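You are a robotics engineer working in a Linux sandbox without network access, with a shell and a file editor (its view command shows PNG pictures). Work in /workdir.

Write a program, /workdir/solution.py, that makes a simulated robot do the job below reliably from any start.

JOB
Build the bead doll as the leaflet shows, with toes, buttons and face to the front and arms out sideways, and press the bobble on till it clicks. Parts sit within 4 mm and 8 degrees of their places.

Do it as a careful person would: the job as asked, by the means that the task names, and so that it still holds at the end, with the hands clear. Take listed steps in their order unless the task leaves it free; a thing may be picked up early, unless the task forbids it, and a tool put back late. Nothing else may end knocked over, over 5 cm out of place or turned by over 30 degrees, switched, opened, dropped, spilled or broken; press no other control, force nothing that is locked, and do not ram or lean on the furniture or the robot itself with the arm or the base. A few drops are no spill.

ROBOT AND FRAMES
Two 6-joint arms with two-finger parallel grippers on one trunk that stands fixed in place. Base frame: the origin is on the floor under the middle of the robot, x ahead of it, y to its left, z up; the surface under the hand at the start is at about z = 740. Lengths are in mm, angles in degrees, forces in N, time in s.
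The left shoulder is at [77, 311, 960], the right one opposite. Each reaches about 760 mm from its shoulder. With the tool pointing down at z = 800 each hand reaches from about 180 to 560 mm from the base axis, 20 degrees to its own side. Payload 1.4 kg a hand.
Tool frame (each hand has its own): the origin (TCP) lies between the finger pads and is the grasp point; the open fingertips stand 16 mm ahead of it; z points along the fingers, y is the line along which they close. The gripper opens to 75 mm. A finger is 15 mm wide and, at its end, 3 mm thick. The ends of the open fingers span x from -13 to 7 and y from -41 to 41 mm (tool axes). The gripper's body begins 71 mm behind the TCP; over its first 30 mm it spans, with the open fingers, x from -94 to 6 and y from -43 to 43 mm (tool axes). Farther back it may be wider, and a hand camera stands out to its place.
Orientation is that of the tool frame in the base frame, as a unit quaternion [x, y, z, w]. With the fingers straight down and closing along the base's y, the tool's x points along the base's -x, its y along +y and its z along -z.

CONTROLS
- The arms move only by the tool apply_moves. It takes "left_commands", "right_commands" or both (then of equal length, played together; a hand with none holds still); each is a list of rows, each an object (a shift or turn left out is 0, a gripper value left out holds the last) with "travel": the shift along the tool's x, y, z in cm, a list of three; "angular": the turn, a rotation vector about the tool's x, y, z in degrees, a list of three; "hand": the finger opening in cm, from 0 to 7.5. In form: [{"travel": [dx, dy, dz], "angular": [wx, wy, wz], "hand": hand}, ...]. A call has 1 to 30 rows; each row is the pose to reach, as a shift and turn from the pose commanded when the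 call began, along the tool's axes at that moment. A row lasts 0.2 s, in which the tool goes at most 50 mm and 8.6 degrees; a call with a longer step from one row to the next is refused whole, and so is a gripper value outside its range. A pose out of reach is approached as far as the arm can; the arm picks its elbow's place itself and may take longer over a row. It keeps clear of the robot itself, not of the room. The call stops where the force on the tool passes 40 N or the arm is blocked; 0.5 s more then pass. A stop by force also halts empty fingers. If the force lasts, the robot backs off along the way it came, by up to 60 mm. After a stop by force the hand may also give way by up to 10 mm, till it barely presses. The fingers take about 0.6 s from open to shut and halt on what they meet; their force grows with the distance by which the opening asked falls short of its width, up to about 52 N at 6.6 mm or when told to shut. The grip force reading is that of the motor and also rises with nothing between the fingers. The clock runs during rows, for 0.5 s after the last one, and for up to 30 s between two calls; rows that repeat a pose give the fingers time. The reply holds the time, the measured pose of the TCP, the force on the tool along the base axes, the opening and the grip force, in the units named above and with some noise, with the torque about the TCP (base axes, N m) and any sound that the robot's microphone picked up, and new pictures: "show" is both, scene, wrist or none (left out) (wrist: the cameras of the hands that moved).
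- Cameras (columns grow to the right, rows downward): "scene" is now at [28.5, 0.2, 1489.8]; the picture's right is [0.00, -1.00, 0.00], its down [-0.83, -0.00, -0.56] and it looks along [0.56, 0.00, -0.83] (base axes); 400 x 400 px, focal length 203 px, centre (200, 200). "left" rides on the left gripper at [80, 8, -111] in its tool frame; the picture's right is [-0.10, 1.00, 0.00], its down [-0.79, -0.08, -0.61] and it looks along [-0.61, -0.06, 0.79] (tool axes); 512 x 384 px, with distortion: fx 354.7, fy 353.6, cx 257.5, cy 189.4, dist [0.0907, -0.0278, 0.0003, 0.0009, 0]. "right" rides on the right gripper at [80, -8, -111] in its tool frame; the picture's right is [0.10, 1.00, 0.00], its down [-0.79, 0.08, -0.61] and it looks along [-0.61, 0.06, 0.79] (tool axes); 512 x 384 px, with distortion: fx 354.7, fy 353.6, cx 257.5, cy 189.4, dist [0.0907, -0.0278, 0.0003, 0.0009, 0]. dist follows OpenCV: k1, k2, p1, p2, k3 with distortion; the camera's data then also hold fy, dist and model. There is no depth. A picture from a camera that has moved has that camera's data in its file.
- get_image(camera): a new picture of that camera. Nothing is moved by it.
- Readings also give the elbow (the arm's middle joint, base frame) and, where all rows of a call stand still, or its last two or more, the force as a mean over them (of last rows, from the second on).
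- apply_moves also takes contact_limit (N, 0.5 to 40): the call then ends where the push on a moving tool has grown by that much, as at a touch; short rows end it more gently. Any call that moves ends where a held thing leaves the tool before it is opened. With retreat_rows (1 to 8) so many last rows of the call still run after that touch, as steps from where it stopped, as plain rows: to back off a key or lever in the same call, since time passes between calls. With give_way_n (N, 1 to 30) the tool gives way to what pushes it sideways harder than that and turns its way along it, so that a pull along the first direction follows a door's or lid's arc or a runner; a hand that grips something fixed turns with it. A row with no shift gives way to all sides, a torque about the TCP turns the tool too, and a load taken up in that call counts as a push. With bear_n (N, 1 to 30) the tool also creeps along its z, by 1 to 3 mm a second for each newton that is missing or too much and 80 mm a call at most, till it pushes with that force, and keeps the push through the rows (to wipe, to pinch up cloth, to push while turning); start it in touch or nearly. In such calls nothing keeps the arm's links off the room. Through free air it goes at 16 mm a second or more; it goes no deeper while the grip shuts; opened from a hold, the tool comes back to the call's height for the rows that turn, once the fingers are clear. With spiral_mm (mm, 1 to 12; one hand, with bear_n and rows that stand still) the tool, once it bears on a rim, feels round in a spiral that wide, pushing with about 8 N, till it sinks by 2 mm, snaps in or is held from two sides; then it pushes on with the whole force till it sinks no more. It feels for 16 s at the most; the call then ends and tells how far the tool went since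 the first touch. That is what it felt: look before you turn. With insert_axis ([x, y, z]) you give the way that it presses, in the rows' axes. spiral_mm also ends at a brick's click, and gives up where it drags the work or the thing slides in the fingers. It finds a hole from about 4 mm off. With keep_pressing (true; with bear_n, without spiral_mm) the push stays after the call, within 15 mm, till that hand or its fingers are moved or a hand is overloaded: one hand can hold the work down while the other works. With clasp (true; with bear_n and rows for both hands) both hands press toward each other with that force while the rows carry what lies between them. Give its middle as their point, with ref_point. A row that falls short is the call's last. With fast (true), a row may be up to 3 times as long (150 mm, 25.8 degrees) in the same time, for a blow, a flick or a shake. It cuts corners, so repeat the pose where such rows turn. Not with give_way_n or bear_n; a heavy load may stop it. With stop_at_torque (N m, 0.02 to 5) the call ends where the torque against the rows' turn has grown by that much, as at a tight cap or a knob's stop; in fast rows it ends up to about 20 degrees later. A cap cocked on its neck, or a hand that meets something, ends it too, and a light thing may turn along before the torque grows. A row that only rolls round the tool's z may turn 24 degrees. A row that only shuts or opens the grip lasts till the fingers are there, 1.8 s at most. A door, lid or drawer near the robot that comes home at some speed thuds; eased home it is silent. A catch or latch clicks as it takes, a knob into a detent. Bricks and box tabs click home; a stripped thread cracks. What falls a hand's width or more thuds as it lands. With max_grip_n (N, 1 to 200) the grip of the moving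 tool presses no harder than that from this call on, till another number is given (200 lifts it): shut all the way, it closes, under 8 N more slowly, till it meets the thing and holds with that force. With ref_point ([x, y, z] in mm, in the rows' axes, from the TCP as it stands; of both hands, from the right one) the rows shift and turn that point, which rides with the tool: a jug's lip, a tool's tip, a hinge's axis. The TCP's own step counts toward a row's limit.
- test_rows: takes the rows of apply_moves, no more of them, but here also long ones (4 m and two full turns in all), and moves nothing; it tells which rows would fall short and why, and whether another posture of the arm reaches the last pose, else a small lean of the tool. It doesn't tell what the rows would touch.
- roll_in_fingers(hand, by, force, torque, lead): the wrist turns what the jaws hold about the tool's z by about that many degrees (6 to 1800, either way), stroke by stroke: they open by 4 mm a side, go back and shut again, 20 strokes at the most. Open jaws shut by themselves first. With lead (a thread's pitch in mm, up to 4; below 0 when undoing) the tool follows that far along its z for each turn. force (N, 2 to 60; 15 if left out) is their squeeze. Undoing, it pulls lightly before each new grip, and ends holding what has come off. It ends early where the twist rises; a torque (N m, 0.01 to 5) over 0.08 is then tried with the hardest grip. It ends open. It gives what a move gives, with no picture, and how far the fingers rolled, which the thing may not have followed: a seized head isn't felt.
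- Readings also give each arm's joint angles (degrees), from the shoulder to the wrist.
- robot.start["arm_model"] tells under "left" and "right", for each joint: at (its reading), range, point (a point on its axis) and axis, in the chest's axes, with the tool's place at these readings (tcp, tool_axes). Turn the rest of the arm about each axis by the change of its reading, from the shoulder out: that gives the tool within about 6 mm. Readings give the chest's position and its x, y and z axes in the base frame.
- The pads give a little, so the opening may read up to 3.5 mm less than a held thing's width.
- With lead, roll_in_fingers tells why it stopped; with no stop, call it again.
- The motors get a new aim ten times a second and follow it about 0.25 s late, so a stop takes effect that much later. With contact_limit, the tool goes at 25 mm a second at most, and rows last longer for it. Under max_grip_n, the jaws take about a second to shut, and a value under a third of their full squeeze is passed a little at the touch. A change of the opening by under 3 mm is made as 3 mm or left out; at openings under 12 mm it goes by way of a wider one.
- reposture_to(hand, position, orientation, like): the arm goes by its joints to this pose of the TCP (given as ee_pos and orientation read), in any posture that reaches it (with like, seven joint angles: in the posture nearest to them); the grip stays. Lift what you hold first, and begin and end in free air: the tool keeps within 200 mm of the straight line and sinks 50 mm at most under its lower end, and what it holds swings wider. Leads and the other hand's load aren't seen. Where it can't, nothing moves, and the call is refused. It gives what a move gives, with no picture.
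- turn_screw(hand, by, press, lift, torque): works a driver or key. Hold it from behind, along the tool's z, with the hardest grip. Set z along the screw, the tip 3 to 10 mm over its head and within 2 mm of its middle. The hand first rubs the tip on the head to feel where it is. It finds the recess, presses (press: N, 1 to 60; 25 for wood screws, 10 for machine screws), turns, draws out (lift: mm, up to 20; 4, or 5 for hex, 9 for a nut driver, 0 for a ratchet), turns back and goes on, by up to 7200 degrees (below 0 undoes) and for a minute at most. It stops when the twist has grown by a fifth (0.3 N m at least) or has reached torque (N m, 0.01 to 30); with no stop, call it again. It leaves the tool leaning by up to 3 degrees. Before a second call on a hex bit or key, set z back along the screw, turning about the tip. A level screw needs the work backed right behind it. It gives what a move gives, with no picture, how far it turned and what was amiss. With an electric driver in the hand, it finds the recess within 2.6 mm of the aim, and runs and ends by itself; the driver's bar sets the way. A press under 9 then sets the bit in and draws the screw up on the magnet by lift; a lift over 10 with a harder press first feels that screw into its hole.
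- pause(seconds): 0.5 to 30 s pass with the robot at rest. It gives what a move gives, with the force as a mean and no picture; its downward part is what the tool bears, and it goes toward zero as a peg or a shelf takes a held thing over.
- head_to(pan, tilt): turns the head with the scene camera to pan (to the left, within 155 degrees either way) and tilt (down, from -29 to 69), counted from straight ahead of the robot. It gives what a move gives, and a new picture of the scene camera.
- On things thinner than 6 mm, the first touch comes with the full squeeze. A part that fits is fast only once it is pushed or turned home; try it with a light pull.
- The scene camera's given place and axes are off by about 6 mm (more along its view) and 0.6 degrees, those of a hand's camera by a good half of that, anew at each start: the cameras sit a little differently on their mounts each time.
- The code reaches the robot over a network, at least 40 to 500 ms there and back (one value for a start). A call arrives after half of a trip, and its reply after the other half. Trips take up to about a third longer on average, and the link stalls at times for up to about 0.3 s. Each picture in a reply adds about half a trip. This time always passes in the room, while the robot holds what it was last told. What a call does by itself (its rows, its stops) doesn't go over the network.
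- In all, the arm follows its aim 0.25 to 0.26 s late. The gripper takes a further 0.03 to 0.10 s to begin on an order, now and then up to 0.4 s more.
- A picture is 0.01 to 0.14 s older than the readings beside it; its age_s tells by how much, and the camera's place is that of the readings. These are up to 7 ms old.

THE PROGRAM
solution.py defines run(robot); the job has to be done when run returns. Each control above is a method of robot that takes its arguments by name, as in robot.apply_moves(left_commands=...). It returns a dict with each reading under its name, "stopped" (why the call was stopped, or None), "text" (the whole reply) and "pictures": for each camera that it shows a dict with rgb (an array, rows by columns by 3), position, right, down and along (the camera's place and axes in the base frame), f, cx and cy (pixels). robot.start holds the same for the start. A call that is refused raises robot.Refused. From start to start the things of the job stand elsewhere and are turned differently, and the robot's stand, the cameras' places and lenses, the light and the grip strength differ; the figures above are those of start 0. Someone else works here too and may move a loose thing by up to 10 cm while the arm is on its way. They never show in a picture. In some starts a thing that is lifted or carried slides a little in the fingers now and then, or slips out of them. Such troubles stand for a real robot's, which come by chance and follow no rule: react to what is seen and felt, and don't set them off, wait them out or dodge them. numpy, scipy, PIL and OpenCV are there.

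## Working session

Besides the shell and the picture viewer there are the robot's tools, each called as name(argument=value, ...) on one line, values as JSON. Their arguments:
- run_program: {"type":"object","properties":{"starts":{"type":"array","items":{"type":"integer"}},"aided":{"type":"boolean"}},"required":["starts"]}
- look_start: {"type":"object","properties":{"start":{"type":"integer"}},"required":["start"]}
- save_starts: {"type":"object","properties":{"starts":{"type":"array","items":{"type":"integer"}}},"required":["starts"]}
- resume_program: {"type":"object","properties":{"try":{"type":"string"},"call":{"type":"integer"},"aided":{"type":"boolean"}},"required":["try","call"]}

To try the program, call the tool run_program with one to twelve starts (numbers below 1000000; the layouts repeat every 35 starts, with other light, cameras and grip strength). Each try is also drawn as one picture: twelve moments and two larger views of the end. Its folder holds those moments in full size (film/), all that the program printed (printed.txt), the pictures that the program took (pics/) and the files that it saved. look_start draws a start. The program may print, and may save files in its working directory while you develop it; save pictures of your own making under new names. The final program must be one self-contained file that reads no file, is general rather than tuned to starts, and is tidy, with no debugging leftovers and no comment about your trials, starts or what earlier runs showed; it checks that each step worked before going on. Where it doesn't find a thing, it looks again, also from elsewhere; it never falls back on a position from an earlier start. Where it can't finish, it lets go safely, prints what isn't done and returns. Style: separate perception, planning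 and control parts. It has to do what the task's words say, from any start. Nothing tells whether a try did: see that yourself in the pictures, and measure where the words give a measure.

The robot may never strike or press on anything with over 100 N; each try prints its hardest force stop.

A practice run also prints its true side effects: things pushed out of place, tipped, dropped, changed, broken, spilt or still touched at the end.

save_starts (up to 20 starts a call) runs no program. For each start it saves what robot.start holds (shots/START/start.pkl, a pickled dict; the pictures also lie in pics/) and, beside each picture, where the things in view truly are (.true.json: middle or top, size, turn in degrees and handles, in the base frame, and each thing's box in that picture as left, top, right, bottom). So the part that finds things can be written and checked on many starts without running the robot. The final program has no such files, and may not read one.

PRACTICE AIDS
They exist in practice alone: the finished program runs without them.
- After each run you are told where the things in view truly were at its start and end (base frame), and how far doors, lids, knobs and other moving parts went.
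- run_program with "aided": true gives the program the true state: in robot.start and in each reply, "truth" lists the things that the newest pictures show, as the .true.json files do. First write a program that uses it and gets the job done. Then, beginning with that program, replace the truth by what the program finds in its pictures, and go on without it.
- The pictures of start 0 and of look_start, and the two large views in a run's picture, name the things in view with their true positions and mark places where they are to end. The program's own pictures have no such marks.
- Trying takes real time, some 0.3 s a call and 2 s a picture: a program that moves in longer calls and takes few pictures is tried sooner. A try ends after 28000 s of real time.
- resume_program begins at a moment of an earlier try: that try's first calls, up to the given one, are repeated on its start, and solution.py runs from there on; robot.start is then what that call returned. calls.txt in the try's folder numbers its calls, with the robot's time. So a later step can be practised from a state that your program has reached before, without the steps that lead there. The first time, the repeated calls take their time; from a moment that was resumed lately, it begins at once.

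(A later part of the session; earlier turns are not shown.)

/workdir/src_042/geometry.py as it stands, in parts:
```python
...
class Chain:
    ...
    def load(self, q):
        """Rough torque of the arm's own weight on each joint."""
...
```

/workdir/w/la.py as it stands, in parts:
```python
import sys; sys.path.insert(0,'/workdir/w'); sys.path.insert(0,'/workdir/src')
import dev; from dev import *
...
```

View /workdir/w/a.png

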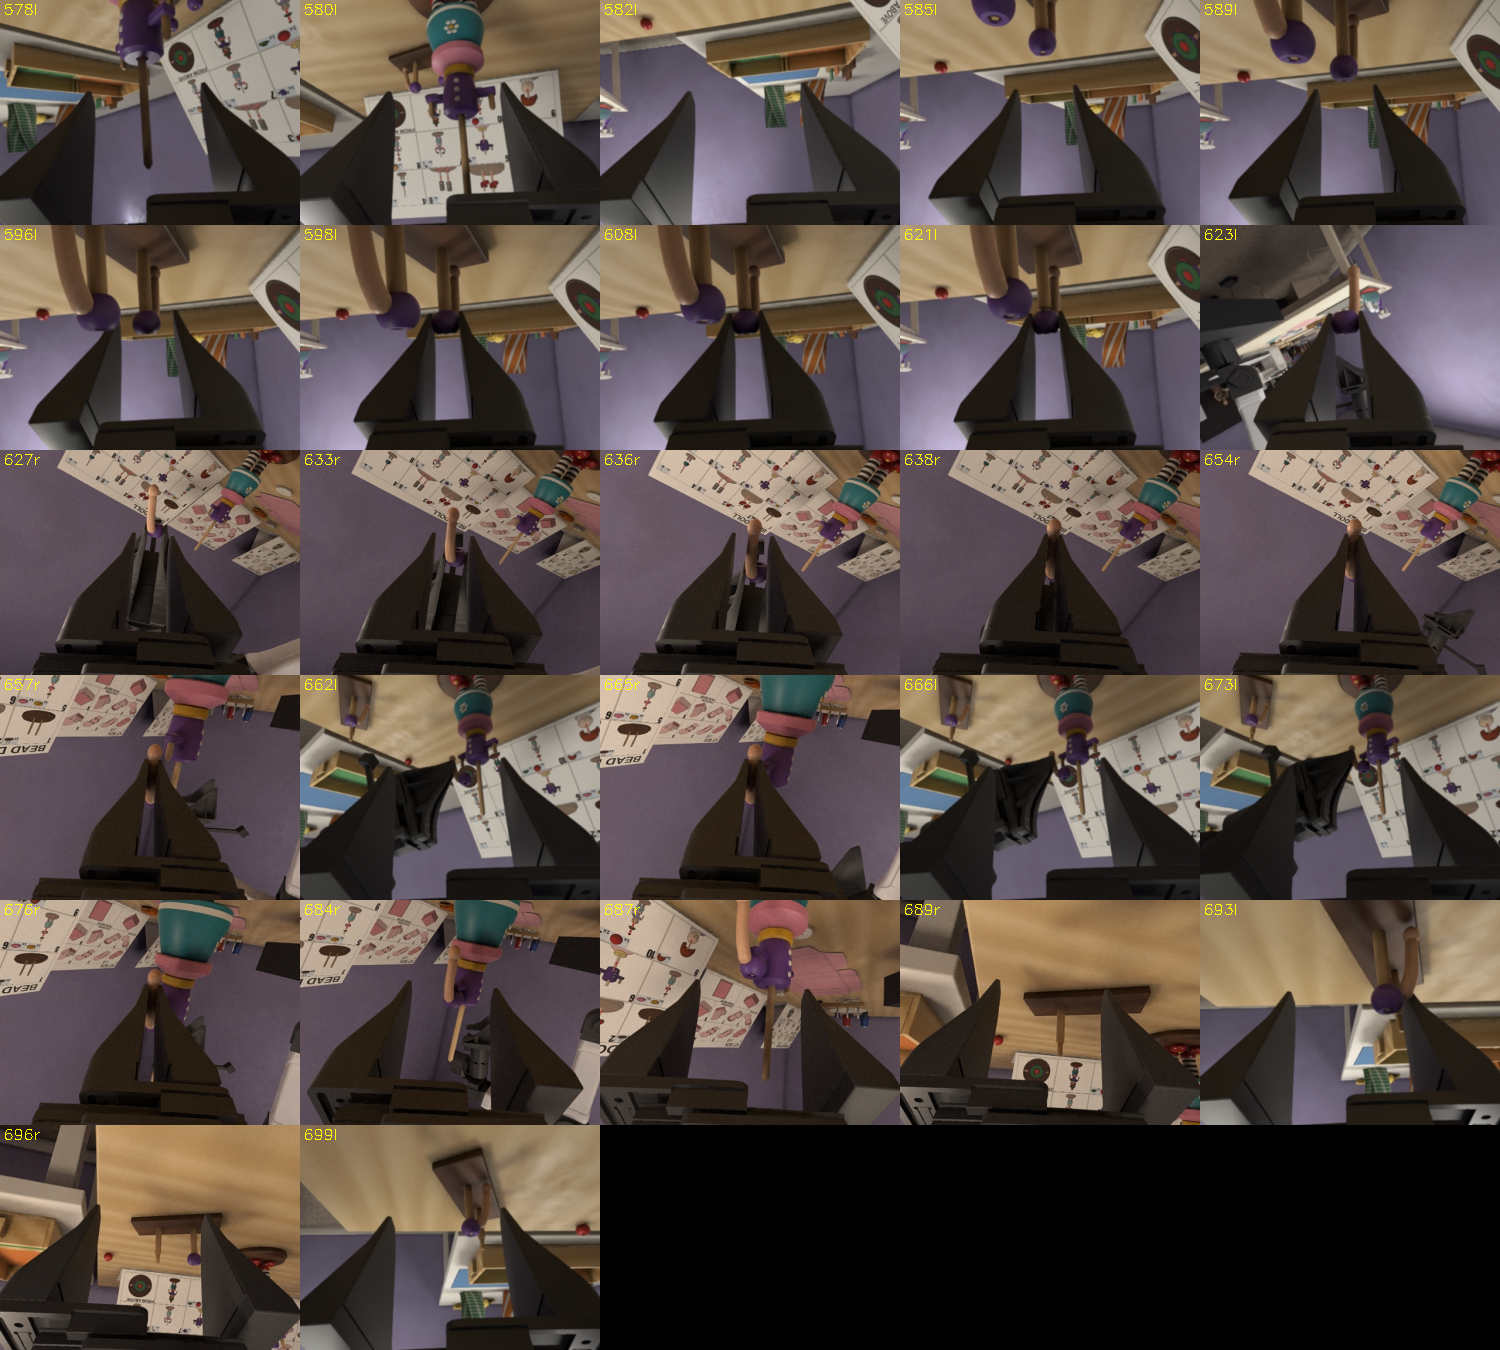

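```bash
cd /workdir; for k in 596 598 608 621; do python -c "
import json;c=json.load(open('runs/043_start242/pics/${k}_left.json'));print($k,c['position'],c['along'])"; done; grep -h "eased" runs/0[34]*/log.txt | awk '{printf "%.1f ", $NF}'; echo; python - <<'E'
import cv2,numpy as np
ims=[cv2.resize(cv2.imread(f'/workdir/runs/043_start242/pics/{k}_left.png')[:230,60:400],None,fx=1.6,fy=1.6) for k in (598,608,621)]
cv2.imwrite('/workdir/w/a.png',np.hstack(ims))
E
sed -n '/^class Sighting/,/^class Scene/p' src/scene.py | head -190; sed -n '/def take_in/,$p' src/scene.py; sed -n '/def glide/,/def settle/p' src/hands.py;  sed -n '/def look/,/def view/p' src/hands.py
```

```text
596 [540.9, 297.1, 819.7] [0.3731, -0.9268, -0.0434]
598 [541.3, 296.7, 819.8] [0.3719, -0.9273, -0.0422]
608 [540.4, 298.2, 825.9] [0.3756, -0.9254, -0.0491]
621 [540.8, 297.1, 852.6] [0.3754, -0.9262, -0.0385]
0.0 0.0 0.0 0.0 0.0 0.0 0.0 0.0 0.0 0.0 -0.2 0.0 0.1 0.0 0.0 0.0 0.0 0.0 0.0 0.0 0.0 0.0 0.0 0.0 0.0 0.0 0.0 0.0 0.0 0.0 0.0 0.0 0.0 0.0 0.0 -0.2 0.0 0.2 0.0 0.0 0.0 0.0 0.0 0.0 0.0 0.0 0.0 0.0 0.0 0.0 0.0 0.0 0.0 0.0 0.0 0.0 -0.2 0.0 0.9 0.0 0.0 0.0 0.0 0.0 0.0 0.0 0.0 0.0 0.0 0.0 0.0 0.0 -0.1 0.0 0.4 0.0 0.0 0.0 0.0 0.0 0.0 0.0 0.0 0.0 0.0 0.0 0.0 0.0 0.0 0.0 0.2 0.0 1.3 0.0 0.0 0.0 0.0 0.0 0.0 0.0 0.0 0.0 0.0 0.0 0.0 0.0 0.0 0.0 0.0 0.0 0.0 0.0 0.5 0.0 0.0 0.0 0.0 0.0 0.0 0.0 0.0 0.0 0.0 0.0 0.0 0.0 0.0 0.0 0.0 0.0 0.0 -0.1 0.0 0.0 0.0 0.0 0.0 0.0 0.0 0.0 0.0 0.0 0.0 0.0 0.0 0.0 0.0 0.0 0.0 0.0 0.4 0.0 0.0 0.0 0.0 0.0 0.0 0.0 0.0 0.0 0.0 0.0 0.0 0.0 0.0 0.0 0.0 0.0 0.1 0.0 -0.0 0.0 0.0 0.0 0.0 0.0 0.0 0.0 0.0 0.0 0.0 0.0 0.0 0.0 0.0 0.0 0.0 0.0 0.0 0.2 0.0 0.6 0.0 0.0 0.0 0.0 0.0 0.0 0.0 0.0 0.0 0.0 0.0 0.0 0.0 0.0 0.0 0.0 -0.0 0.0 -0.5 0.0 0.0 0.0 0.0 0.0 0.0 0.0 0.0 0.0 0.0 0.0 0.0 0.0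 0.0 0.0 0.0 0.0 0.1 0.0 0.6 0.0 0.0 0.0 0.0 0.0 0.0 0.0 0.0 0.0 0.0 0.0 0.0 0.0 0.0 0.0 0.0 0.0 0.0 0.7 0.0 0.0 0.0 0.0 0.0 0.0 0.0 0.0 0.0 0.0 0.0 0.0 0.0 0.0 0.0 0.0 0.0 0.0 0.0 0.0 0.0 0.0 0.0 0.0 0.0 0.0 0.0 0.0 0.0 0.0 0.0 0.0 0.0 0.0 0.0 0.0 0.7 0.0 0.0 0.0 0.0 0.0 0.0 0.0 0.0 0.0 0.0 0.0 0.0 0.0 0.0 0.0 -0.9 0.0 0.0 0.4 0.0 0.0 0.0 0.0 0.0 0.0 0.0 0.0 0.0 0.0 0.0 0.0 0.0 0.0 0.0 -0.1 0.0 0.2 0.0 0.0 0.0 0.0 0.0 0.0 0.0 0.0 0.0 0.0 0.0 0.0 0.0 0.0 0.4 0.0 0.2 0.0 0.0 0.0 0.0 0.0 0.0 0.0 0.0 0.0 0.0 0.0 0.0 0.0 0.0 0.0 0.0 0.0 0.0 0.0 0.0 0.0 0.0 -0.1 0.0 0.6 0.0 0.0 0.0 0.0 0.0 0.0 0.0 0.0 0.0 0.0 0.0 0.0 0.0 0.0 0.0 0.0 0.0 0.0 0.0 0.0 -0.2 0.0 0.0 0.8 0.0 0.0 0.0 0.0 0.0 0.0 0.0 0.0 0.0 0.0 0.0 0.0 0.0 0.0 0.0 -0.5 0.0 0.4 0.0 0.0 0.0 0.0 0.0 0.0 0.0 0.0 0.0 0.0 0.0 0.0 0.0 0.0 0.0 0.0 -2.5 0.0 0.0 0.0 0.0 0.0 0.0 0.0 0.0 0.0 0.0 0.0 0.0 0.0 0.0 0.0 0.0 0.5 0.0 1.2 0.0 0.0 0.0 0.0 0.0 0.0 0.0 0.0 0.0 0.0 0.0 0.0 0.0 0.0 0.0 0.5 0.0 0.0 0.5 0.0 0.0 0.0 0.0 0.0 0.0 0.0 0.0 0.0 0.0 0.0 0.0 0.0 0.0 0.0 0.0 0.0 0.0 0.2 0.0 0.8 0.0 0.0 0.0 0.0 0.0 0.0 0.0 0.0 0.0 0.0 0.0 0.0 0.0 0.0 0.0 0.0 0.2 0.0 1.3 0.0 0.0 0.0 0.0 0.0 0.0 0.0 0.0 0.0 0.0 0.0 0.0 0.0 0.0 0.0 0.0 0.0 0.5 0.0 0.4 0.0 0.0 0.0 0.0 0.0 0.0 0.0 0.0 0.0 0.0 0.0 0.0 0.0 0.0 0.0 0.3 0.0 -1.9 0.0 0.0 0.0 0.0 0.0 0.0 0.0 0.0 0.0 0.0 0.0 0.0 0.0 0.0 0.0 0.0 -0.0 0.0 0.1 0.0 0.0 0.0 0.0 0.0 0.0 0.0 0.0 0.0 0.0 0.0 0.0 0.0 0.0 0.0 0.0 0.0 0.3 0.0 -0.1 0.0 0.0 0.0 0.0 0.0 0.0 0.0 0.0 0.0 0.0 0.0 0.0 0.0 0.0 0.0 0.0 0.0 0.0 0.1 0.0 0.0 0.0 0.0 0.0 0.0 0.0 0.0 0.0 0.0 0.0 0.0 0.0 0.0 0.0 0.0 0.0 0.0 -0.1 0.0 0.1 0.0 0.0 0.0 0.0 0.0 0.0 0.0 0.0 0.0 0.0 0.0 0.0 0.0 0.0 0.0 0.0 0.0 0.0 0.1 0.0 0.0 0.0 0.0 0.0 0.0 0.0 0.0 0.0 0.0 0.0 0.0 0.0 0.0 0.0 0.0 0.0 0.0 -0.4 0.0 0.0 0.0 0.0 0.0 0.0 0.0 0.0 0.0 0.0 0.0 0.0 0.0 0.0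 0.0 -0.2 0.0 0.6 0.0 0.0 0.0 0.0 0.0 0.0 0.0 0.0 0.0 0.0 0.0 0.0 0.0 0.0 0.0 0.0 0.0 0.3 0.0 0.4 0.0 0.0 0.0 0.0 0.0 0.0 0.0 0.0 0.0 0.0 0.0 0.0 0.0 0.0 0.0 0.0 -0.1 0.0 0.4 0.0 0.0 0.0 0.0 0.0 0.0 0.0 0.0 0.0 0.0 0.0 0.0 0.0 0.0 0.0 0.0 0.0 0.0 0.0 0.0 0.0 -0.0 0.0 0.7 0.0 0.0 0.0 0.0 0.0 0.0 0.0 0.0 0.0 0.0 0.0 0.0 0.0 0.0 0.0 0.0 0.0 -0.0 0.0 0.0 0.0 0.0 0.0 0.0 0.0 0.0 0.0 0.0 0.0 0.0 0.0 0.0 0.0 0.0 0.0 0.0 4.4 0.0 0.7 0.0 0.0 0.0 0.0 0.0 0.0 0.0 0.0 0.0 0.0 0.0 0.0 0.0 0.0 0.0 0.0 -0.1 0.0 0.0 0.0 0.0 0.0 0.0 0.0 0.0 0.0 0.0 0.0 0.0 0.0 0.0 0.0 0.0 0.0 0.0 0.0 0.1 0.0 0.0 0.0 0.0 0.0 0.0 0.0 0.0 0.0 0.0 0.0 0.0 0.0 0.0 0.0 0.0 0.0 0.0 0.0 -0.3 0.0 0.0 0.0 0.0 0.0 0.0 0.0 0.0 0.0 0.0 0.0 0.0 0.0 0.0 0.0 0.0 -0.2 0.0 -0.0 0.0 0.0 0.0 0.0 0.0 0.0 0.0 0.0 0.0 0.0 0.0 0.0 0.0 0.0 0.0 0.0 0.0 0.0 0.0 0.0 -1.9 0.0 0.0 0.0 0.0 0.0 0.0 0.0 0.0 0.0 0.0 0.0 0.0 0.0 0.0 0.0 0.0 0.0 0.0 0.0 0.9 0.0 0.0 0.0 0.0 0.0 0.0 0.0 0.0 0.0 0.0 0.0 0.0 0.0 0.0 0.0 0.1 0.0 0.0 0.2 0.0 0.0 0.0 0.0 0.0 0.0 0.0 0.0 0.0 0.0 0.0 0.0 0.0 0.0 0.0 0.0 0.0 0.0 0.1 0.0 -0.7 0.0 0.0 0.0 0.0 0.0 0.0 0.0 0.0 0.0 0.0 0.0 0.0 0.0 0.0 0.0 0.0 -2.2 0.0 0.0 0.0 0.0 0.0 0.0 0.0 0.0 0.0 0.0 0.0 0.0 0.0 0.0 0.0 0.0 0.0 0.0 0.0 0.0 0.4 0.0 0.0 0.3 0.0 0.0 0.0 0.0 0.0 0.0 0.0 0.0 0.0 0.0 0.0 0.0 0.0 0.0 0.0 0.2 0.0 2.1 0.0 0.0 0.0 0.0 0.0 0.0 0.0 0.0 0.0 0.0 0.0 0.0 0.0 0.0 0.0 0.0 0.0 0.0 0.4 0.0 0.0 0.0 0.0 0.0 0.0 0.0 0.0 0.0 0.0 0.0 0.0 0.0 0.0 0.0 0.0 0.0 0.0 0.0 -0.2 0.0 0.0 0.0 0.0 0.0 0.0 0.0 0.0 0.0 0.0 0.0 0.0 0.0 0.0 0.0 0.0 0.0 -0.2 0.0 0.2 0.0 0.0 0.0 0.0 0.0 0.0 0.0 0.0 0.0 0.0 0.0 0.0 0.0 0.0 0.0 0.0 0.0 0.0 0.0 0.0 0.0 0.0 0.0 0.0 0.0 0.0 0.0 0.0 0.0 0.0 0.0 0.0 0.0 0.0 0.0 0.0 0.0 0.0 0.0 0.0 0.0 0.0 0.0 0.0 0.0 0.0 0.0 0.0 0.0 0.0 0.0 0.0 0.0 0.0 0.0 0.0 0.0 0.0 0.0 0.0 0.0 0.0 0.0 0.0 0.0 0.0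 0.0 0.0 0.0 0.0 0.0 0.0 0.0 0.0 0.0 0.0 0.0 0.0 0.0 0.0 0.0 0.0 0.0 0.0 0.0 0.0 0.0 0.0 0.0 0.0 0.0 
class Sighting:
    """One picture of a hand's camera, set against what is known of the room."""

    def __init__(self, world, side, picture, stance):
        self.world, self.side, self.picture, self.stance = world, side, picture, stance
        self.fits, self.kind_maps = {}, {}

    def enter(self):
        """Put the arms of the filter where they were when the picture was taken."""
        for side, (q, opening) in self.stance.items():
            self.world.move_arm(side, q, opening)
        self.aim()

    def aim(self):
        self.camera = self.world.arms[self.side].camera()
        self.view = inverse(self.camera)
        self.hands = [(self.view @ arm.tool(), finger_shape(round(arm.opening, 1)) + palm_shape(round(arm.opening)))
                      for arm in self.world.arms.values()]

    def others(self, body=None):
        parts = [other for other in self.world.bodies if other is not body and not other.misses]
        return [*self.hands, (self.view, [STAND]),
                *[(self.view @ self.world.pose_of(part), part.solids) for part in parts]]

    @cached_property
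    def open_view(self):
        """The pixels that no hand hides."""
        hidden = sum(silhouette(self.picture, place, solids, 0, self.picture.size) for place, solids in self.hands)
        return cv2.dilate(hidden, np.ones((5, 5), np.uint8)) == 0

    def kind_map(self, kind):
        """How surely each pixel shows the bulk of that kind, from 0 to 255."""
        if kind not in self.kind_maps:
            maps = [self.picture.paint_map(name) for name in KINDS[kind].paints if name != "black"]
            gap = 7 if kind in ("stocking", "plinth", "rest") else 3
            found = cv2.morphologyEx(np.max(maps, 0), cv2.MORPH_CLOSE, np.ones((gap, gap)))
            self.kind_maps[kind] = found * ~self.blank(found > 127) if kind == "stocking" else found
        return self.kind_maps[kind]

    def blank(self, mask):
        """The wide areas of a mask that have no stripes, such as floor or paper."""
        stripes = cv2.morphologyEx(self.picture.colours[..., 2], cv2.MORPH_BLACKHAT, np.ones((9, 9))) > 0.35
        return cv2.dilate(cv2.erode(np.uint8(mask & ~stripes), np.ones((37, 37))), np.ones((39, 39))) > 0

    def shows(self, kind, place):
        middle = apply(place, middle_of(kind)[None])[0]
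        return middle[2] > 30 and self.picture.holds(self.picture.project(middle), -60 * 350 / middle[2])

    def filled(self, kind, place, others, solids=None):
        """The share of a part that is in plain view, and the shares of that which show its paints and bare table."""
        solids = solids or bulk(kind)
        mask = silhouette(self.picture, place, solids, -100, self.picture.size + 200)
        pixels = np.argwhere(mask[100:-100, 100:-100])[:, ::-1]
        if len(pixels) < 30:
            return 0.0, 0.0, 0.0
        share, pixels = len(pixels) / mask.sum(), pixels[::len(pixels) // 150 + 1]
        free = cast([(place, solids), *others], self.picture.rays(pixels))[1] <= 0
        if free.sum() < 8:
            return 0.0, 0.0, 0.0
        columns, rows = pixels[free].T
        bare, lit = self.picture.bare[rows, columns] > 0.3, 0.2 + (self.picture.colours[rows, columns, 2] > -2.3)
        return share * free.mean(), np.average(self.kind_map(kind)[rows, columns], weights=lit) / 255, bare.mean()

    def lacks_limb(self, kind, fit, others):
        """Whether a near picture shows bare table where the fit of an arm has its limb."""
        return (kind == "arm" and fit.place[2, 3] < NEAR and fit.beyond_core(kind) < -8
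                and self.filled(kind, fit.place, others, bulk(kind)[1:])[2] > 0.6)

    def bears_out(self, kind, fit, others, sure=False):
        """Whether the picture bears out the fit of a part. If that is sure to be there, a peg of it is enough."""
        if self.lacks_limb(kind, fit, others):
            return False
        if sure and fit.count >= 20 and fit.quality > 0.5:
            return True
        return fit.count >= 10 and fit.quality > 0.35 and self.filled(kind, fit.place, others)[1] > 0.38

    def follow_fingers(self):
        opening = self.world.arms[self.side].opening
        place, spread = self.world.spread_seen(self.side, None)
        fit = Fit(self.picture, place, spread, finger_shape(round(opening, 1)), [(place, palm_shape(round(opening)))])
        if fit.quality > 0.5 and self.world.surprise(self.side, None, fit) < 25:
            self.world.absorb(self.side, None, fit)
            self.aim()

    def swivel(self, body, others, to_beat):
        """A part may have turned about its round core. Take the turn at which the rest of it fits, if one does."""
        core, (place, spread) = pose(bulk(body.kind)[0].centre), self.world.spread_seen(self.side, body)
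        lying = body.kind == "arm" and body.fallen and not body.holder
        if lying:
            ways = np.array([body.place, *attitudes("arm")[1:3]])[:, None, :3, :3]
            turns = (body.place[:3, :3].T @ turn(Z, np.arange(0.0, 360.0, 10.0)) @ ways).reshape(-1, 3, 3)
        else:
            limits = CORES[body.kind]
            ranges = [(Z, limits.turn)] + [(body.place[1, :3], limits.swing)] * bool(body.holder)
            turns = np.vstack([turn(axis, np.arange(-most, most + 1, 12.0)) for axis, most in ranges])
        doubt, best = spread_of(0.4, 0.3, 4.0 if lying else 0.8, 5.0), (to_beat, None)
        for change in core @ pose(axes=turns) @ inverse(core):
            carry, about = own_step(change), own_step(inverse(core))
            fit = Fit(self.picture, place @ change, carry @ spread @ carry.T + about @ doubt @ about.T,
                      body.solids, others)
            if fit.quality > 0.5 and fit.beyond_core(body.kind) > best[0]:
                best = (fit.beyond_core(body.kind), change)
        if best[1] is not None:
            self.world.reframe(body, best[1])
            self.world.loosen([body], doubt, self.world.pose_of(body) @ core)
            if body.kind in ("wig", "head"):
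                body.votes *= 0
            elif body.kind == "bodice" and abs(yaw_of(best[1])) > 50:
                body.votes, body.faced, body.examined = 0 * body.votes, False, False
        return best[1] is not None

    def follow(self, body, hint=None):
        """Correct the filter by a part's place in the picture, or note that the part is not where it should be."""
        place, spread = self.world.spread_seen(self.side, body)
        if hint is not None:
            place, spread = self.view @ hint, in_own_axes(hint, spread_of(2, 2, 2, 4))
        if not self.shows(body.kind, place) and not body.mounted:
            return
        others = self.others(body)
        fit = Fit(self.picture, place, spread, body.solids, others)
        if body.kind in CORES and hint is None and place[2, 3] < NEAR and (body.faced or body.kind != "wig"):
            agreement = fit.beyond_core(body.kind)
            if agreement < CORES[body.kind].suspect and self.swivel(body, others, max(3.0, agreement + 4.5)):
                fit = Fit(self.picture, *self.world.spread_seen(self.side, body), body.solids, others)
        seen = self.bears_out(body.kind, fit, others, body.mounted or body.holder or body.confirmed)
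        if seen and fit.quality > 0.45 and self.world.surprise(self.side, body, fit) > 30 and not body.holder:
            self.world.loosen([body], spread_of(0.8, 0.1, 0.1, 1.5))
        if seen and self.world.surprise(self.side, body, fit) < 30:
            self.world.absorb(self.side, body, fit)
            self.aim()
            self.fits[body], body.misses = fit, 0
            body.seen_from.append(self.camera[:3, 3])
        else:
            body.misses += self.lacks_limb(body.kind, fit, others) or self.lacks(body, place, others)

    def lacks(self, body, place, others):
        """Whether a part that could not be fitted would have been in plain view. Of a loose arm, its ball counts."""
        solids = bulk(body.kind)[:1 if body.kind == "arm" and not body.holder else None]
        share, painted, bare = self.filled(body.kind, place, others, solids)
        close = place[2, 3] < 260 and share > 0.9
        return share > 0.6 and (bare > (0.12 if close else 0.3) or painted < 0.25 or (close and bool(body.holder)))

    def take_in(self):
        self.enter()
        self.fits = {}
        self.follow_fingers()
        for body in sorted(self.world.bodies, key=lambda body: (body.misses, list(KINDS).index(body.kind))):
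            self.follow(body)

    def vote(self, body):
        """Gather votes on where a part's front is. The head's shape does not even tell which way up it is."""
        place, turns = self.fits[body].place, upright((0, 0, 0), YAWS)
        body.votes += (self.outline_votes if body.kind == "wig" else self.mark_votes)(body, place @ turns)
        if body.kind == "head" and not body.mounted:
            body.flipped_votes = body.flipped_votes + self.mark_votes(body, place @ UPSIDE_DOWN_HEAD @ turns)

    def mark_votes(self, body, places):
        """For each pose: how well the marks in view, or the plinth's pegs, stand out from what surrounds them."""
        marks = [solid for solid in SHAPES[body.kind] if solid.mark]
        pegs = [(x, 0, z) for x in (-15, 15) for z in (19, 25, 31, 37)]
        centres = np.array([solid.centre for solid in marks] or pegs)
        paints = [solid.paint for solid in marks] or PAINT_NAMES.index("beech")
        seen, normals = apply(places, centres), unit(centres * [1, 1, 0]) @ np.swapaxes(places[:, :3, :3], 1, 2)
        pixels, distance = self.picture.project(seen), np.linalg.norm(seen, axis=-1)
        facing = np.clip(-(normals * unit(seen)).sum(-1) * 2.5 - 0.4, 0, 1) if marks else 1
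        clear = cast(self.others(body), unit(seen).reshape(-1, 3))[0].reshape(distance.shape) > distance
        clear &= self.picture.holds(pixels, 8)
        size = 2.0 * self.picture.focal[0] / distance.mean()
        inner, outer = (cv2.GaussianBlur(self.picture.colours, (0, 0), size * k) for k in (0.35, 1.6))
        towards = PAINT_TABLE[paints, :3] - PAINT_TABLE[bulk(body.kind)[0].paint, :3]
        stress = np.array([3.0, 2.0, 0.6])
        contrast = (sample(inner - outer, pixels) * stress ** 2 * towards).sum(-1) / ((stress * towards) ** 2).sum(-1)
< truncated lines 178-278 >
... fallen, pose)."""
        unexplained = self.unexplained()
        reach = max(np.linalg.norm(solid.corners - middle_of(kind), axis=1).max() for solid in bulk(kind))
        point = bulk(kind)[0].centre if kind == "arm" else middle_of(kind)
        for centre, depth in self.patches(kind, unexplained):
            half = int((1.8 if kind == "arm" else 1.3) * reach * self.picture.focal[0] / depth) + 4
            slack, corner = half // (8 if kind == "arm" else 2), np.int32(centre) - half
            free = window(unexplained, corner - slack, 2 * (half + slack))
            paint = window(self.kind_map(kind), corner - slack, 2 * (half + slack)) * free / 255
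            for number, attitude in enumerate(attitudes(kind)[:None if tumbled else 1]):
                yaws = np.arange(0, 360 if number else KINDS[kind].period, 15.0) if number or kind in SHAPED else [0.0]
                best = (0,)
                for turned in upright(TABLE * Z, yaws) @ attitude:
                    place = self.view @ self.laid(turned, point, centre)
                    mask = np.float32(silhouette(self.picture, place, bulk(kind), corner, (2 * half,) * 2))
                    _, score, _, at = cv2.minMaxLoc(cv2.matchTemplate(paint - 0.4 * free, mask, cv2.TM_CCORR))
                    if score > best[0]:
                        best = (score, turned, mask, *at)
                if best[0]:
                    _, turned, mask, column, row = best
                    mask = np.pad(mask, ((row, 2 * slack - row), (column, 2 * slack - column)))
                    around = cv2.dilate(mask, np.ones((half // 3 | 1,) * 2)) - mask
                    overlap = (mask * paint).sum() / ((mask * free).sum() + (around * paint).sum())
                    if overlap > 0.36 and (mask * free).sum() > 0.55 * mask.sum():
                        yield overlap, number > 0, self.laid(turned, point, centre + [column - slack, row - slack])


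class Find:
    """A guess at a part, tried against several pictures, the first being the one it came from."""

    SHAKE = np.diag([1.3, 1.3, 1.3, 0.4, 0.4, 0.4]) ** 2

    def __init__(self, kind, fallen, place, sightings, spread=None):
        self.kind, self.fallen, self.place, self.score, self.views = kind, fallen, place, 0.0, 0
        self.spread = resting_spread(kind, fallen, 4) if spread is None else spread
        spread, solids = in_own_axes(place, self.spread), plain(kind)
        for sighting in sightings:
            expected = sighting.view @ self.place
            if not sighting.shows(kind, expected):
                continue
            others = sighting.others()
            fit = Fit(sighting.picture, expected, spread + self.SHAKE, solids, others)
            if sighting.bears_out(kind, fit, others):
                information = np.linalg.solve(np.eye(6) + fit.information @ self.SHAKE, fit.information)
                gain = spread @ np.linalg.solve(np.eye(6) + information @ spread, information)
                self.place = nudged(self.place, gain @ step_between(expected, fit.place))
                spread = spread - gain @ spread
                merit = fit.count * (fit.quality - 0.35) + (fit.beyond_core(kind) / 3 if kind == "arm" else 0)
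                self.score += merit * (0.85 if fallen else 1)
                self.views += 1
            elif sighting.filled(kind, expected, others)[0] > 0.6:
                self.score -= 10
            if self.score <= 0:
                return

    @property
    def middle(self):
        return apply(self.place, middle_of(self.kind)[None])[0]


class Scene:
    """Everything that the hands' cameras have seen."""

    LANDMARKS = ("skirt", "hat", "wig", "bodice", "plinth", "flounce", "sash", "ruff")

    def __init__(self, start):
        self.world = World(start)
        self.table_samples = {side: [] for side in SIDES}

    def learn_light(self, side, data):
        self.table_samples[side].append(table_colour(data["rgb"]))

    def sighting(self, side, data, stance):
        white = np.median(np.vstack(self.table_samples[side]), axis=0)
        return Sighting(self.world, side, Picture(data, white), stance)

    def search(self, wanted, sightings, tumbled=(), haunts=None):
        """The best finds, so many of each kind at most, no two at one place. Haunts are further poses to try."""
        guesses = [(overlap, kind, fallen, place, sighting) for sighting in sightings for kind in wanted
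                   for overlap, fallen, place in sighting.guesses(kind, kind in tumbled)]
        finds = [Find(kind, False, place, sightings[-2:][::order], spread_of(1, 3, 3, 12)) for order in (1, -1)
                 for kind, places in (haunts or {}).items() for place in places
                 if all(body.misses or np.linalg.norm(body.place[:2, 3] - place[:2, 3]) > 8
                        for body in self.world.of_kind(kind))]
        for _, kind, fallen, place, source in sorted(guesses, key=lambda guess: -guess[0]):
            middle = apply(place, middle_of(kind)[None])[0]
            tried = [find for find in finds if find.kind == kind and np.linalg.norm(find.middle - middle) < 12]
            if sum(find.score > 0 for find in tried) < (8 if fallen else 3 if kind in SHAPED else 2):
                others = sorted(sightings, key=lambda s: (s is not source) * np.linalg.norm(s.camera[:3, 3] - middle))
                finds.append(Find(kind, fallen, place, others))
        chosen = []
        for find in sorted(finds, key=lambda find: (find.views < 2, -find.score)):
            if (find.score > 6 and sum(other.kind == find.kind for other in chosen) < wanted[find.kind]
                    and all(not self.clash(find, other) for other in chosen)):
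                chosen.append(find)
        return chosen

    @staticmethod
    def clash(a, b):
        """Whether two finds claim the same room. An arm may lie on other things."""
        if (a.kind == "arm") != (b.kind == "arm") and "bodice" not in (a.kind, b.kind):
            return False
        return np.linalg.norm(a.middle - b.middle) < (60 if {a.kind, b.kind} & {"plinth", "rest"} else 24)

    def calibrate(self, sightings):
        """Learn the arms' errors from the parts that are easiest to tell, picture by picture."""
        for sighting in sightings:
            sighting.take_in()
            wanted = {kind: 1 for kind in self.LANDMARKS if not any(body.kind == kind for body in sighting.fits)}
            for find in self.search(wanted, [sighting]):
                for body in self.world.of_kind(find.kind):
                    sighting.follow(body, find.place)
                if find.score > 10 and not any(body.kind == find.kind for body in sighting.fits):
                    body = self.world.add(find.kind, find.place, resting_spread(find.kind, False, 30))
                    sighting.follow(body, find.place)
        for body in self.world.bodies[::-1]:
            self.world.remove(body)
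        self.world.covariance *= 4

    def wanted(self):
        counts = {kind: KINDS[kind].count - sum(not body.lost for body in self.world.of_kind(kind)) for kind in KINDS}
        return {kind: count for kind, count in counts.items() if count > 0}

    def take_stock(self, sightings, tumbled=(), haunts=None):
        """Find the parts that are missing or have been moved, from pictures between which nothing has moved."""
        for sighting in sightings:
            sighting.enter()
        found = []
        for find in self.search(self.wanted(), sightings, ("arm", *tumbled), haunts):
            if find.views < 2 and find.score < 10:
                continue
            lost = [body for body in self.world.of_kind(find.kind) if body.lost]
            if lost:
                body = min(lost, key=lambda body: np.linalg.norm(body.place[:3, 3] - find.place[:3, 3]))
                self.world.put(body, find.place, find.spread)
                body.forget()
                body.moved = True
            else:
                body = self.world.add(find.kind, find.place, find.spread)
            body.fallen = find.fallen
            found.append(body)
        if found:
            self.take_in(sightings)
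        return found

    def take_in(self, sightings):
        voters = [body for body in self.world.bodies if body.kind in MARKED and not body.holder
                  and not (body.faced and body.mounted and body.kind in ("plinth", "skirt"))]
        for sighting in sightings:
            sighting.take_in()
            for body in voters:
                if body in sighting.fits:
                    sighting.vote(body)
        for body in voters:
            self.count_votes(body)

    def count_votes(self, body):
        """Turn a part's frame to its front once the votes agree on it. The bodice's shape leaves only two ways."""
        if body.kind == "head" and not body.mounted and body.flipped_votes.max() > max(body.votes.max(), 0.5) + 2:
            self.world.reframe(body, UPSIDE_DOWN_HEAD)
            body.votes, body.flipped_votes = body.flipped_votes, body.votes
            body.faced, body.fallen = False, bool(tilt_of(body.place) > 25)
        by_shape = body.kind == "bodice"
        votes = np.where((YAWS % 180 == 0) | (not by_shape), body.votes, -np.inf)
        best, period = votes.argmax(), KINDS[body.kind].period
        rivals = np.abs((YAWS - YAWS[best] + period / 2) % period - period / 2) > 22
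        if votes[best] > votes[rivals].max() + 2 and (votes[best] > 1.5 or by_shape or body.kind == "wig"):
            if not body.faced or votes[best] > votes[[-1, 0, 1]].max() + 2:
                self.world.spin(body, YAWS[best], 2.0 if by_shape else 4.0)
                body.votes, body.flipped_votes = np.roll(body.votes, -best), np.roll(body.flipped_votes, best)
                body.faced = True
    def glide(self, side, tool, point, stride=12.0, across=1.0):
        """Go to a pose in short steps that keep a point on a straight line."""
        arm, start = self.arms[side], self.tool(side)
        ends = apply(np.array([start, tool]), point[None])[:, 0]
        swing = rotation_vector(tool[:3, :3] @ start[:3, :3].T)
        count = int(max(np.linalg.norm(ends[1] - ends[0]) / stride, np.linalg.norm(swing) / (0.7 * stride))) + 1
        for share in np.arange(1, count + 1) / count:
            middle = ends[0] + share * (ends[1] - ends[0])
            goal = self.posture(side, pose(middle, rotation(share * swing) @ start[:3, :3]) @ pose(-point))
            arm.step(goal, point, across / 2, 2.0, across / 2)
            if (arm.settle(goal, point, across, 3.0, 1.2 * across, tries=3) > 1.7
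                    and arm.settle(goal, point, 2 * across, 4.5, 2.4 * across, tries=2) > 1.1):
                raise Trouble(f"the {side} hand is held up")
        self.sync()

    def widest(self, side, tools, width, without=(), most=9.0):
        """The opening round a width that leaves the fingers as much room outside as inside, at all these poses."""
        space, postures = Space(self.world, side, without), np.array([self.posture(side, tool) for tool in tools])
        for margin in np.arange(most, 2.0, -1.0):
            if space.gaps(postures, min(OPEN, width + 2 * margin), reach=10.0)[0].min() > 0.6 * margin:
                break
        return float(np.clip(width + 2 * margin, 12.5, OPEN))

    def way_out(self, side, body, tool, width):
        """The direction in which open fingers best leave a part, and after how far they are clear of it."""
        self.sync()
        space, cloud = Space(self.world, side, [body]), cKDTree(apply(self.world.pose_of(body), skin_points(body.kind)))
        distances, options = np.arange(3.0, 100.0, 4.0), []
        for out, handicap in ((Z, 0), (unit(np.cross(Z, tool[:3, 1])), 14), (-tool[:3, 2], 10)):
            tools = shifted(tool, distances[:, None] * out)
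            shut, opened = ((cloud.query(apply(tools, hand[:, :3]), distance_upper_bound=45)[0] - hand[:, 3]).min(1)
                            for hand in (hand_balls(side, 0), hand_balls(side, width + 9)))
            clear = distances[shut < 0].max(initial=0) + 2
            used = distances < clear + HOVER
            q, room = self.world.arms[side].posture(tools[used])
            gap = min(np.min(space.gaps(q, width + 4, reach=10.0)), opened[used].min(), room.min(), 3.0)
            options.append((clear + handicap - 20 * gap, out, clear))
        return min(options, key=lambda option: option[0])[1:]
    def look(self, side):
        sighting = self.scene.sighting(side, self.arms[side].picture(), self.stance())
        self.scene.take_in([sighting])
        return sighting

    def first_survey(self):
        """Pictures of the whole table from well above it, before anything is known of it."""
        shots = []
        for side in SIDES:
            self.arms[side].follow([self.parking[side]], opening=OPEN)
        for side, arm in self.arms.items():
            for values in SURVEY[side]:
                arm.follow([self.fixed_posture(side, values)])
                shots.append((side, arm.picture(), self.stance()))
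                self.scene.learn_light(*shots[-1][:2])
            arm.follow([self.parking[side]])
        return [self.scene.sighting(*shot) for shot in shots]

    def travel(self, side, goal):
        """Go to a posture through free air, high up if that can be done, and say whether a way was found."""
        self.sync()
        arm, load, space = self.arms[side], self.world.held_by(side), Space(self.world, side)
        for narrow, height, rounds in ((0.0, 210.0, 150), (0.0, 0.0, 400), (200.0, 0.0, 1200)):
            way = Route(space, [arm.q, goal], arm.opening, load, narrow, height).solve(rounds)
            if way is not None:
                arm.follow(way, 25.0 if load else 40.0)
                self.sync()
                return True
        return False

    def go_to(self, side, tool):
        if not self.travel(side, self.posture(side, tool)):
            raise Trouble(f"there is no free way for the {side} arm")

    def draw_near(self, side, tool):
        """Go to a free place some way above a pose, and say whether there is one."""
        self.sync()
        back = unit(np.cross(Z, tool[:3, 1]))
        q, room = self.world.arms[side].posture(shifted(tool, np.array([85 * Z + 20 * back, 65 * Z + 55 * back])))
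        free = (room > 3) & (Space(self.world, side).gaps(q, OPEN)[0] > 14)
        return free.any() and self.travel(side, q[free.argmax()])

    def park(self, side):
        if np.abs(self.arms[side].q - self.parking[side]).max() > 5 and not self.travel(side, self.parking[side]):
            raise Trouble(f"the {side} arm cannot get out of the way")
        self.clear_view(side)

    def clear_view(self, side):
        if self.arms[side].opening < OPEN - 5 and not self.world.held_by(side):
            self.arms[side].set_fingers(OPEN)

    def view(self, targets, side=None, **wishes):
```

View /workdir/w/a.png

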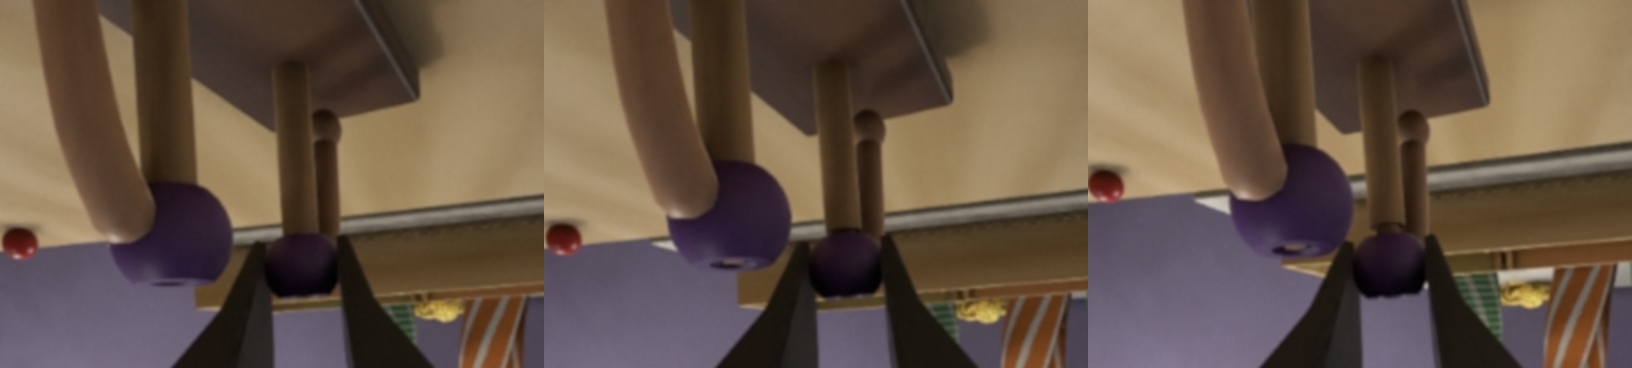

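```bash
cd /workdir; export OMP_NUM_THREADS=1 OPENBLAS_NUM_THREADS=1; cat > w/tab.py <<'E'
import pickle,glob,sys,numpy as np,cv2
sys.path.insert(0,'/workdir/src')
from hands import *
tiles=[]
for s in range(35):
    st=pickle.load(open(f'/workdir/shots/{s}/start.pkl','rb')); p=st['pictures']['scene']
    xs,ys=np.meshgrid(np.arange(1100,0,-4.),np.arange(1000,-500,-4.),indexing='ij')
    d=np.stack([xs,ys,0*xs+740],-1)-p['position']; z=d@p['along']
    top=cv2.remap(p['rgb'],np.float32(p['cx']+p['f']*(d@p['right'])/z),np.float32(p['cy']+p['f']*(d@p['down'])/z),cv2.INTER_LINEAR)
    top=cv2.resize(top,None,fx=.7,fy=.7); cv2.putText(top,str(s),(3,14),0,.5,(255,255,0)); tiles.append(top[...,::-1])
cv2.imwrite('/workdir/w/a.png',np.vstack([np.hstack(tiles[i:i+7]) for i in range(0,35,7)]))
E
python w/tab.py; timeout 40 python - <<'E'
import pickle,glob,re
seen={}
for d in sorted(glob.glob('/workdir/runs/0[23]*_start*')):
    s=int(d.split('start')[1])%35
    if s in seen: continue
    try:
        f=open(d+'/replies.pkl','rb')
        for i in range(300):
            n,name,r=pickle.load(f)
            t=[t for t in r.get('truth') or [] if t['name']=='bead doll leaflet']
            if t: seen[s]=t[0]['yaw']; break
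    except Exception as e: pass
print(sorted(seen.items())); pickle.dump(seen,open('/workdir/w/tabyaw.pkl','wb'))
E
sed -n '/^def table_colour/,/^class Fit/p' src/vision.py | head -90; grep -n "^def spread_of" -A8 src/*.py
```

```text
[(0, -99.0), (1, -99.0), (2, -54.0), (3, -99.0), (7, -54.0), (9, -54.0), (11, -99.0), (12, -54.0), (13, -54.0), (14, -99.0), (16, -54.0), (17, -99.0), (18, -54.0), (20, -54.0), (21, -54.0), (22, -54.0), (23, -99.0), (24, -54.0), (25, -99.0), (28, -99.0), (31, -54.0), (33, -54.0), (34, -99.0)]
def table_colour(rgb):
    """Samples of the bare table top in a picture: the white balance for all paints."""
    samples = cv2.blur(rgb.astype(np.float32), (5, 5))[::6, ::6].reshape(-1, 3) + 1
    red, blue = np.log(samples[:, 0] / samples[:, 1]), np.log(samples[:, 2] / samples[:, 1])
    return samples[(red > 0.08) & (red < 0.42) & (blue < -0.15) & (blue > -0.55) & (samples[:, 1] > 55)]


def log_colour(colour):
    """How magenta, how warm and how bright a colour is. Shade is warm from the table, which is taken out."""
    colour = np.maximum(colour, 0) + np.float32(0.03)
    red, green, blue = np.moveaxis(np.log(colour), -1, 0)
    bright = np.log(colour.mean(-1))
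    return np.stack([(red + blue) / 2 - green, (red - blue) / 2 + 0.14 * bright, bright], -1)


def likeness(colour, paint):
    """How well a colour suits a paint. In deep shade colours are less sure."""
    magenta, warm, bright = ((colour[..., k] - paint[..., k]) / paint[..., k + 3] for k in range(3))
    gloom = 1 + 0.9 * np.maximum(-1.3 - colour[..., 2], 0)
    return np.exp(-0.25 * ((magenta ** 2 + warm ** 2) / gloom ** 2 + np.maximum(bright, -0.6 * bright / gloom) ** 2))


def sample(image, pixels):
    flat = np.asarray(pixels, np.float32).reshape(-1, pixels.shape[-2], 2)
    values = cv2.remap(image, flat, None, cv2.INTER_LINEAR, borderMode=cv2.BORDER_REPLICATE)
    return values.reshape(pixels.shape[:-1] + image.shape[2:])


class Picture:
    def __init__(self, data, white):
        self.rgb = data["rgb"]
        self.image = cv2.GaussianBlur(self.rgb.astype(np.float32), (0, 0), 0.6) / np.float32(white)
        self.focal = np.array([data["f"], data.get("fy", data["f"])])
        self.centre = np.array([data["cx"], data["cy"]])
        self.distortion = np.array(data.get("dist", np.zeros(5)), float)
        self.size = np.array(self.rgb.shape[1::-1])
        self.paint_maps = {}

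    @cached_property
    def colours(self):
        return log_colour(cv2.GaussianBlur(self.image, (0, 0), 0.7))

    def paint_map(self, name):
        """How surely each pixel shows that paint rather than the table or a rival, from 0 to 255."""
        if name not in self.paint_maps:
            own = likeness(self.colours, np.float32(PAINTS[name]))
            rival = 1.5 * likeness(self.colours, np.float32(PAINTS[RIVALS[name]])) if name in RIVALS else 0
            self.paint_maps[name] = np.uint8(np.minimum(319 * own / (own + self.bare + rival + 0.18), 255))
        return self.paint_maps[name]

    @cached_property
    def bare(self):
        return likeness(self.colours, PAINT_TABLE[-1])

    def project(self, points):
        depth = np.maximum(points[..., 2], 1)
        x, y = points[..., 0] / depth, points[..., 1] / depth
        r = np.minimum(x * x + y * y, 1.6)
        k1, k2, p1, p2, _ = self.distortion
        gain = 1 + k1 * r + k2 * r * r
        return np.stack([x * gain + 2 * p1 * x * y + p2 * (r + 2 * x * x),
                         y * gain + p1 * (r + 2 * y * y) + 2 * p2 * x * y], -1) * self.focal + self.centre

    def rays(self, pixels):
        matrix = np.array([[self.focal[0], 0, self.centre[0]], [0, self.focal[1], self.centre[1]], [0, 0, 1]])
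        flat = cv2.undistortPoints(np.asarray(pixels, float).reshape(-1, 1, 2), matrix, self.distortion)[:, 0]
        return unit(np.c_[flat, np.ones(len(flat))])

    def holds(self, pixels, border=3):
        return ((pixels > border) & (pixels < self.size - 1 - border)).all(-1)

    def flow(self, place, points):
        """Pixel motion of a shape's points for each of the six parts of a step of its pose."""
        seen = apply(place, points)
        lens = np.zeros((len(points), 2, 3))
        lens[:, 0, 0] = lens[:, 1, 1] = 1
        lens[:, :, 2] = -seen[:, :2] / seen[:, 2:]
        lens = lens @ place[:3, :3] * (self.focal[0] / seen[:, 2, None, None])
        return np.concatenate([lens, -np.radians(lens @ skew(points))], -1)


def cast(shapes, rays):
    """For each ray: the distance to the first solid, the number of its shape, and its paint."""
    nearest, owner, paint = np.full(len(rays), np.inf), np.full(len(rays), -1), np.full(len(rays), -1)
    middle = unit(rays.sum(0))
    spread = np.arccos(np.clip((rays @ middle).min(), -1, 1))
    for number, (place, solids) in enumerate(shapes):
        origin, local, towards = -place[:3, 3] @ place[:3, :3], rays @ place[:3, :3], middle @ place[:3, :3]
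        for solid in solids:
            offset = solid.centre - origin
src/world.py:6:def spread_of(across, upward, tilt, yaw):
src/world.py-7-    return np.diag([across, across, upward, tilt, tilt, yaw]) ** 2.0
src/world.py-8-
src/world.py-9-
src/world.py-10-def own_step(place):
src/world.py-11-    """The step of a pose along its own axes, for a shift of the room and a turn of it about the origin."""
src/world.py-12-    back = place[:3, :3].T
src/world.py-13-    return np.block([[back, -np.radians(back @ skew(place[:3, 3]))], [np.zeros((3, 3)), back]])
src/world.py-14-
```

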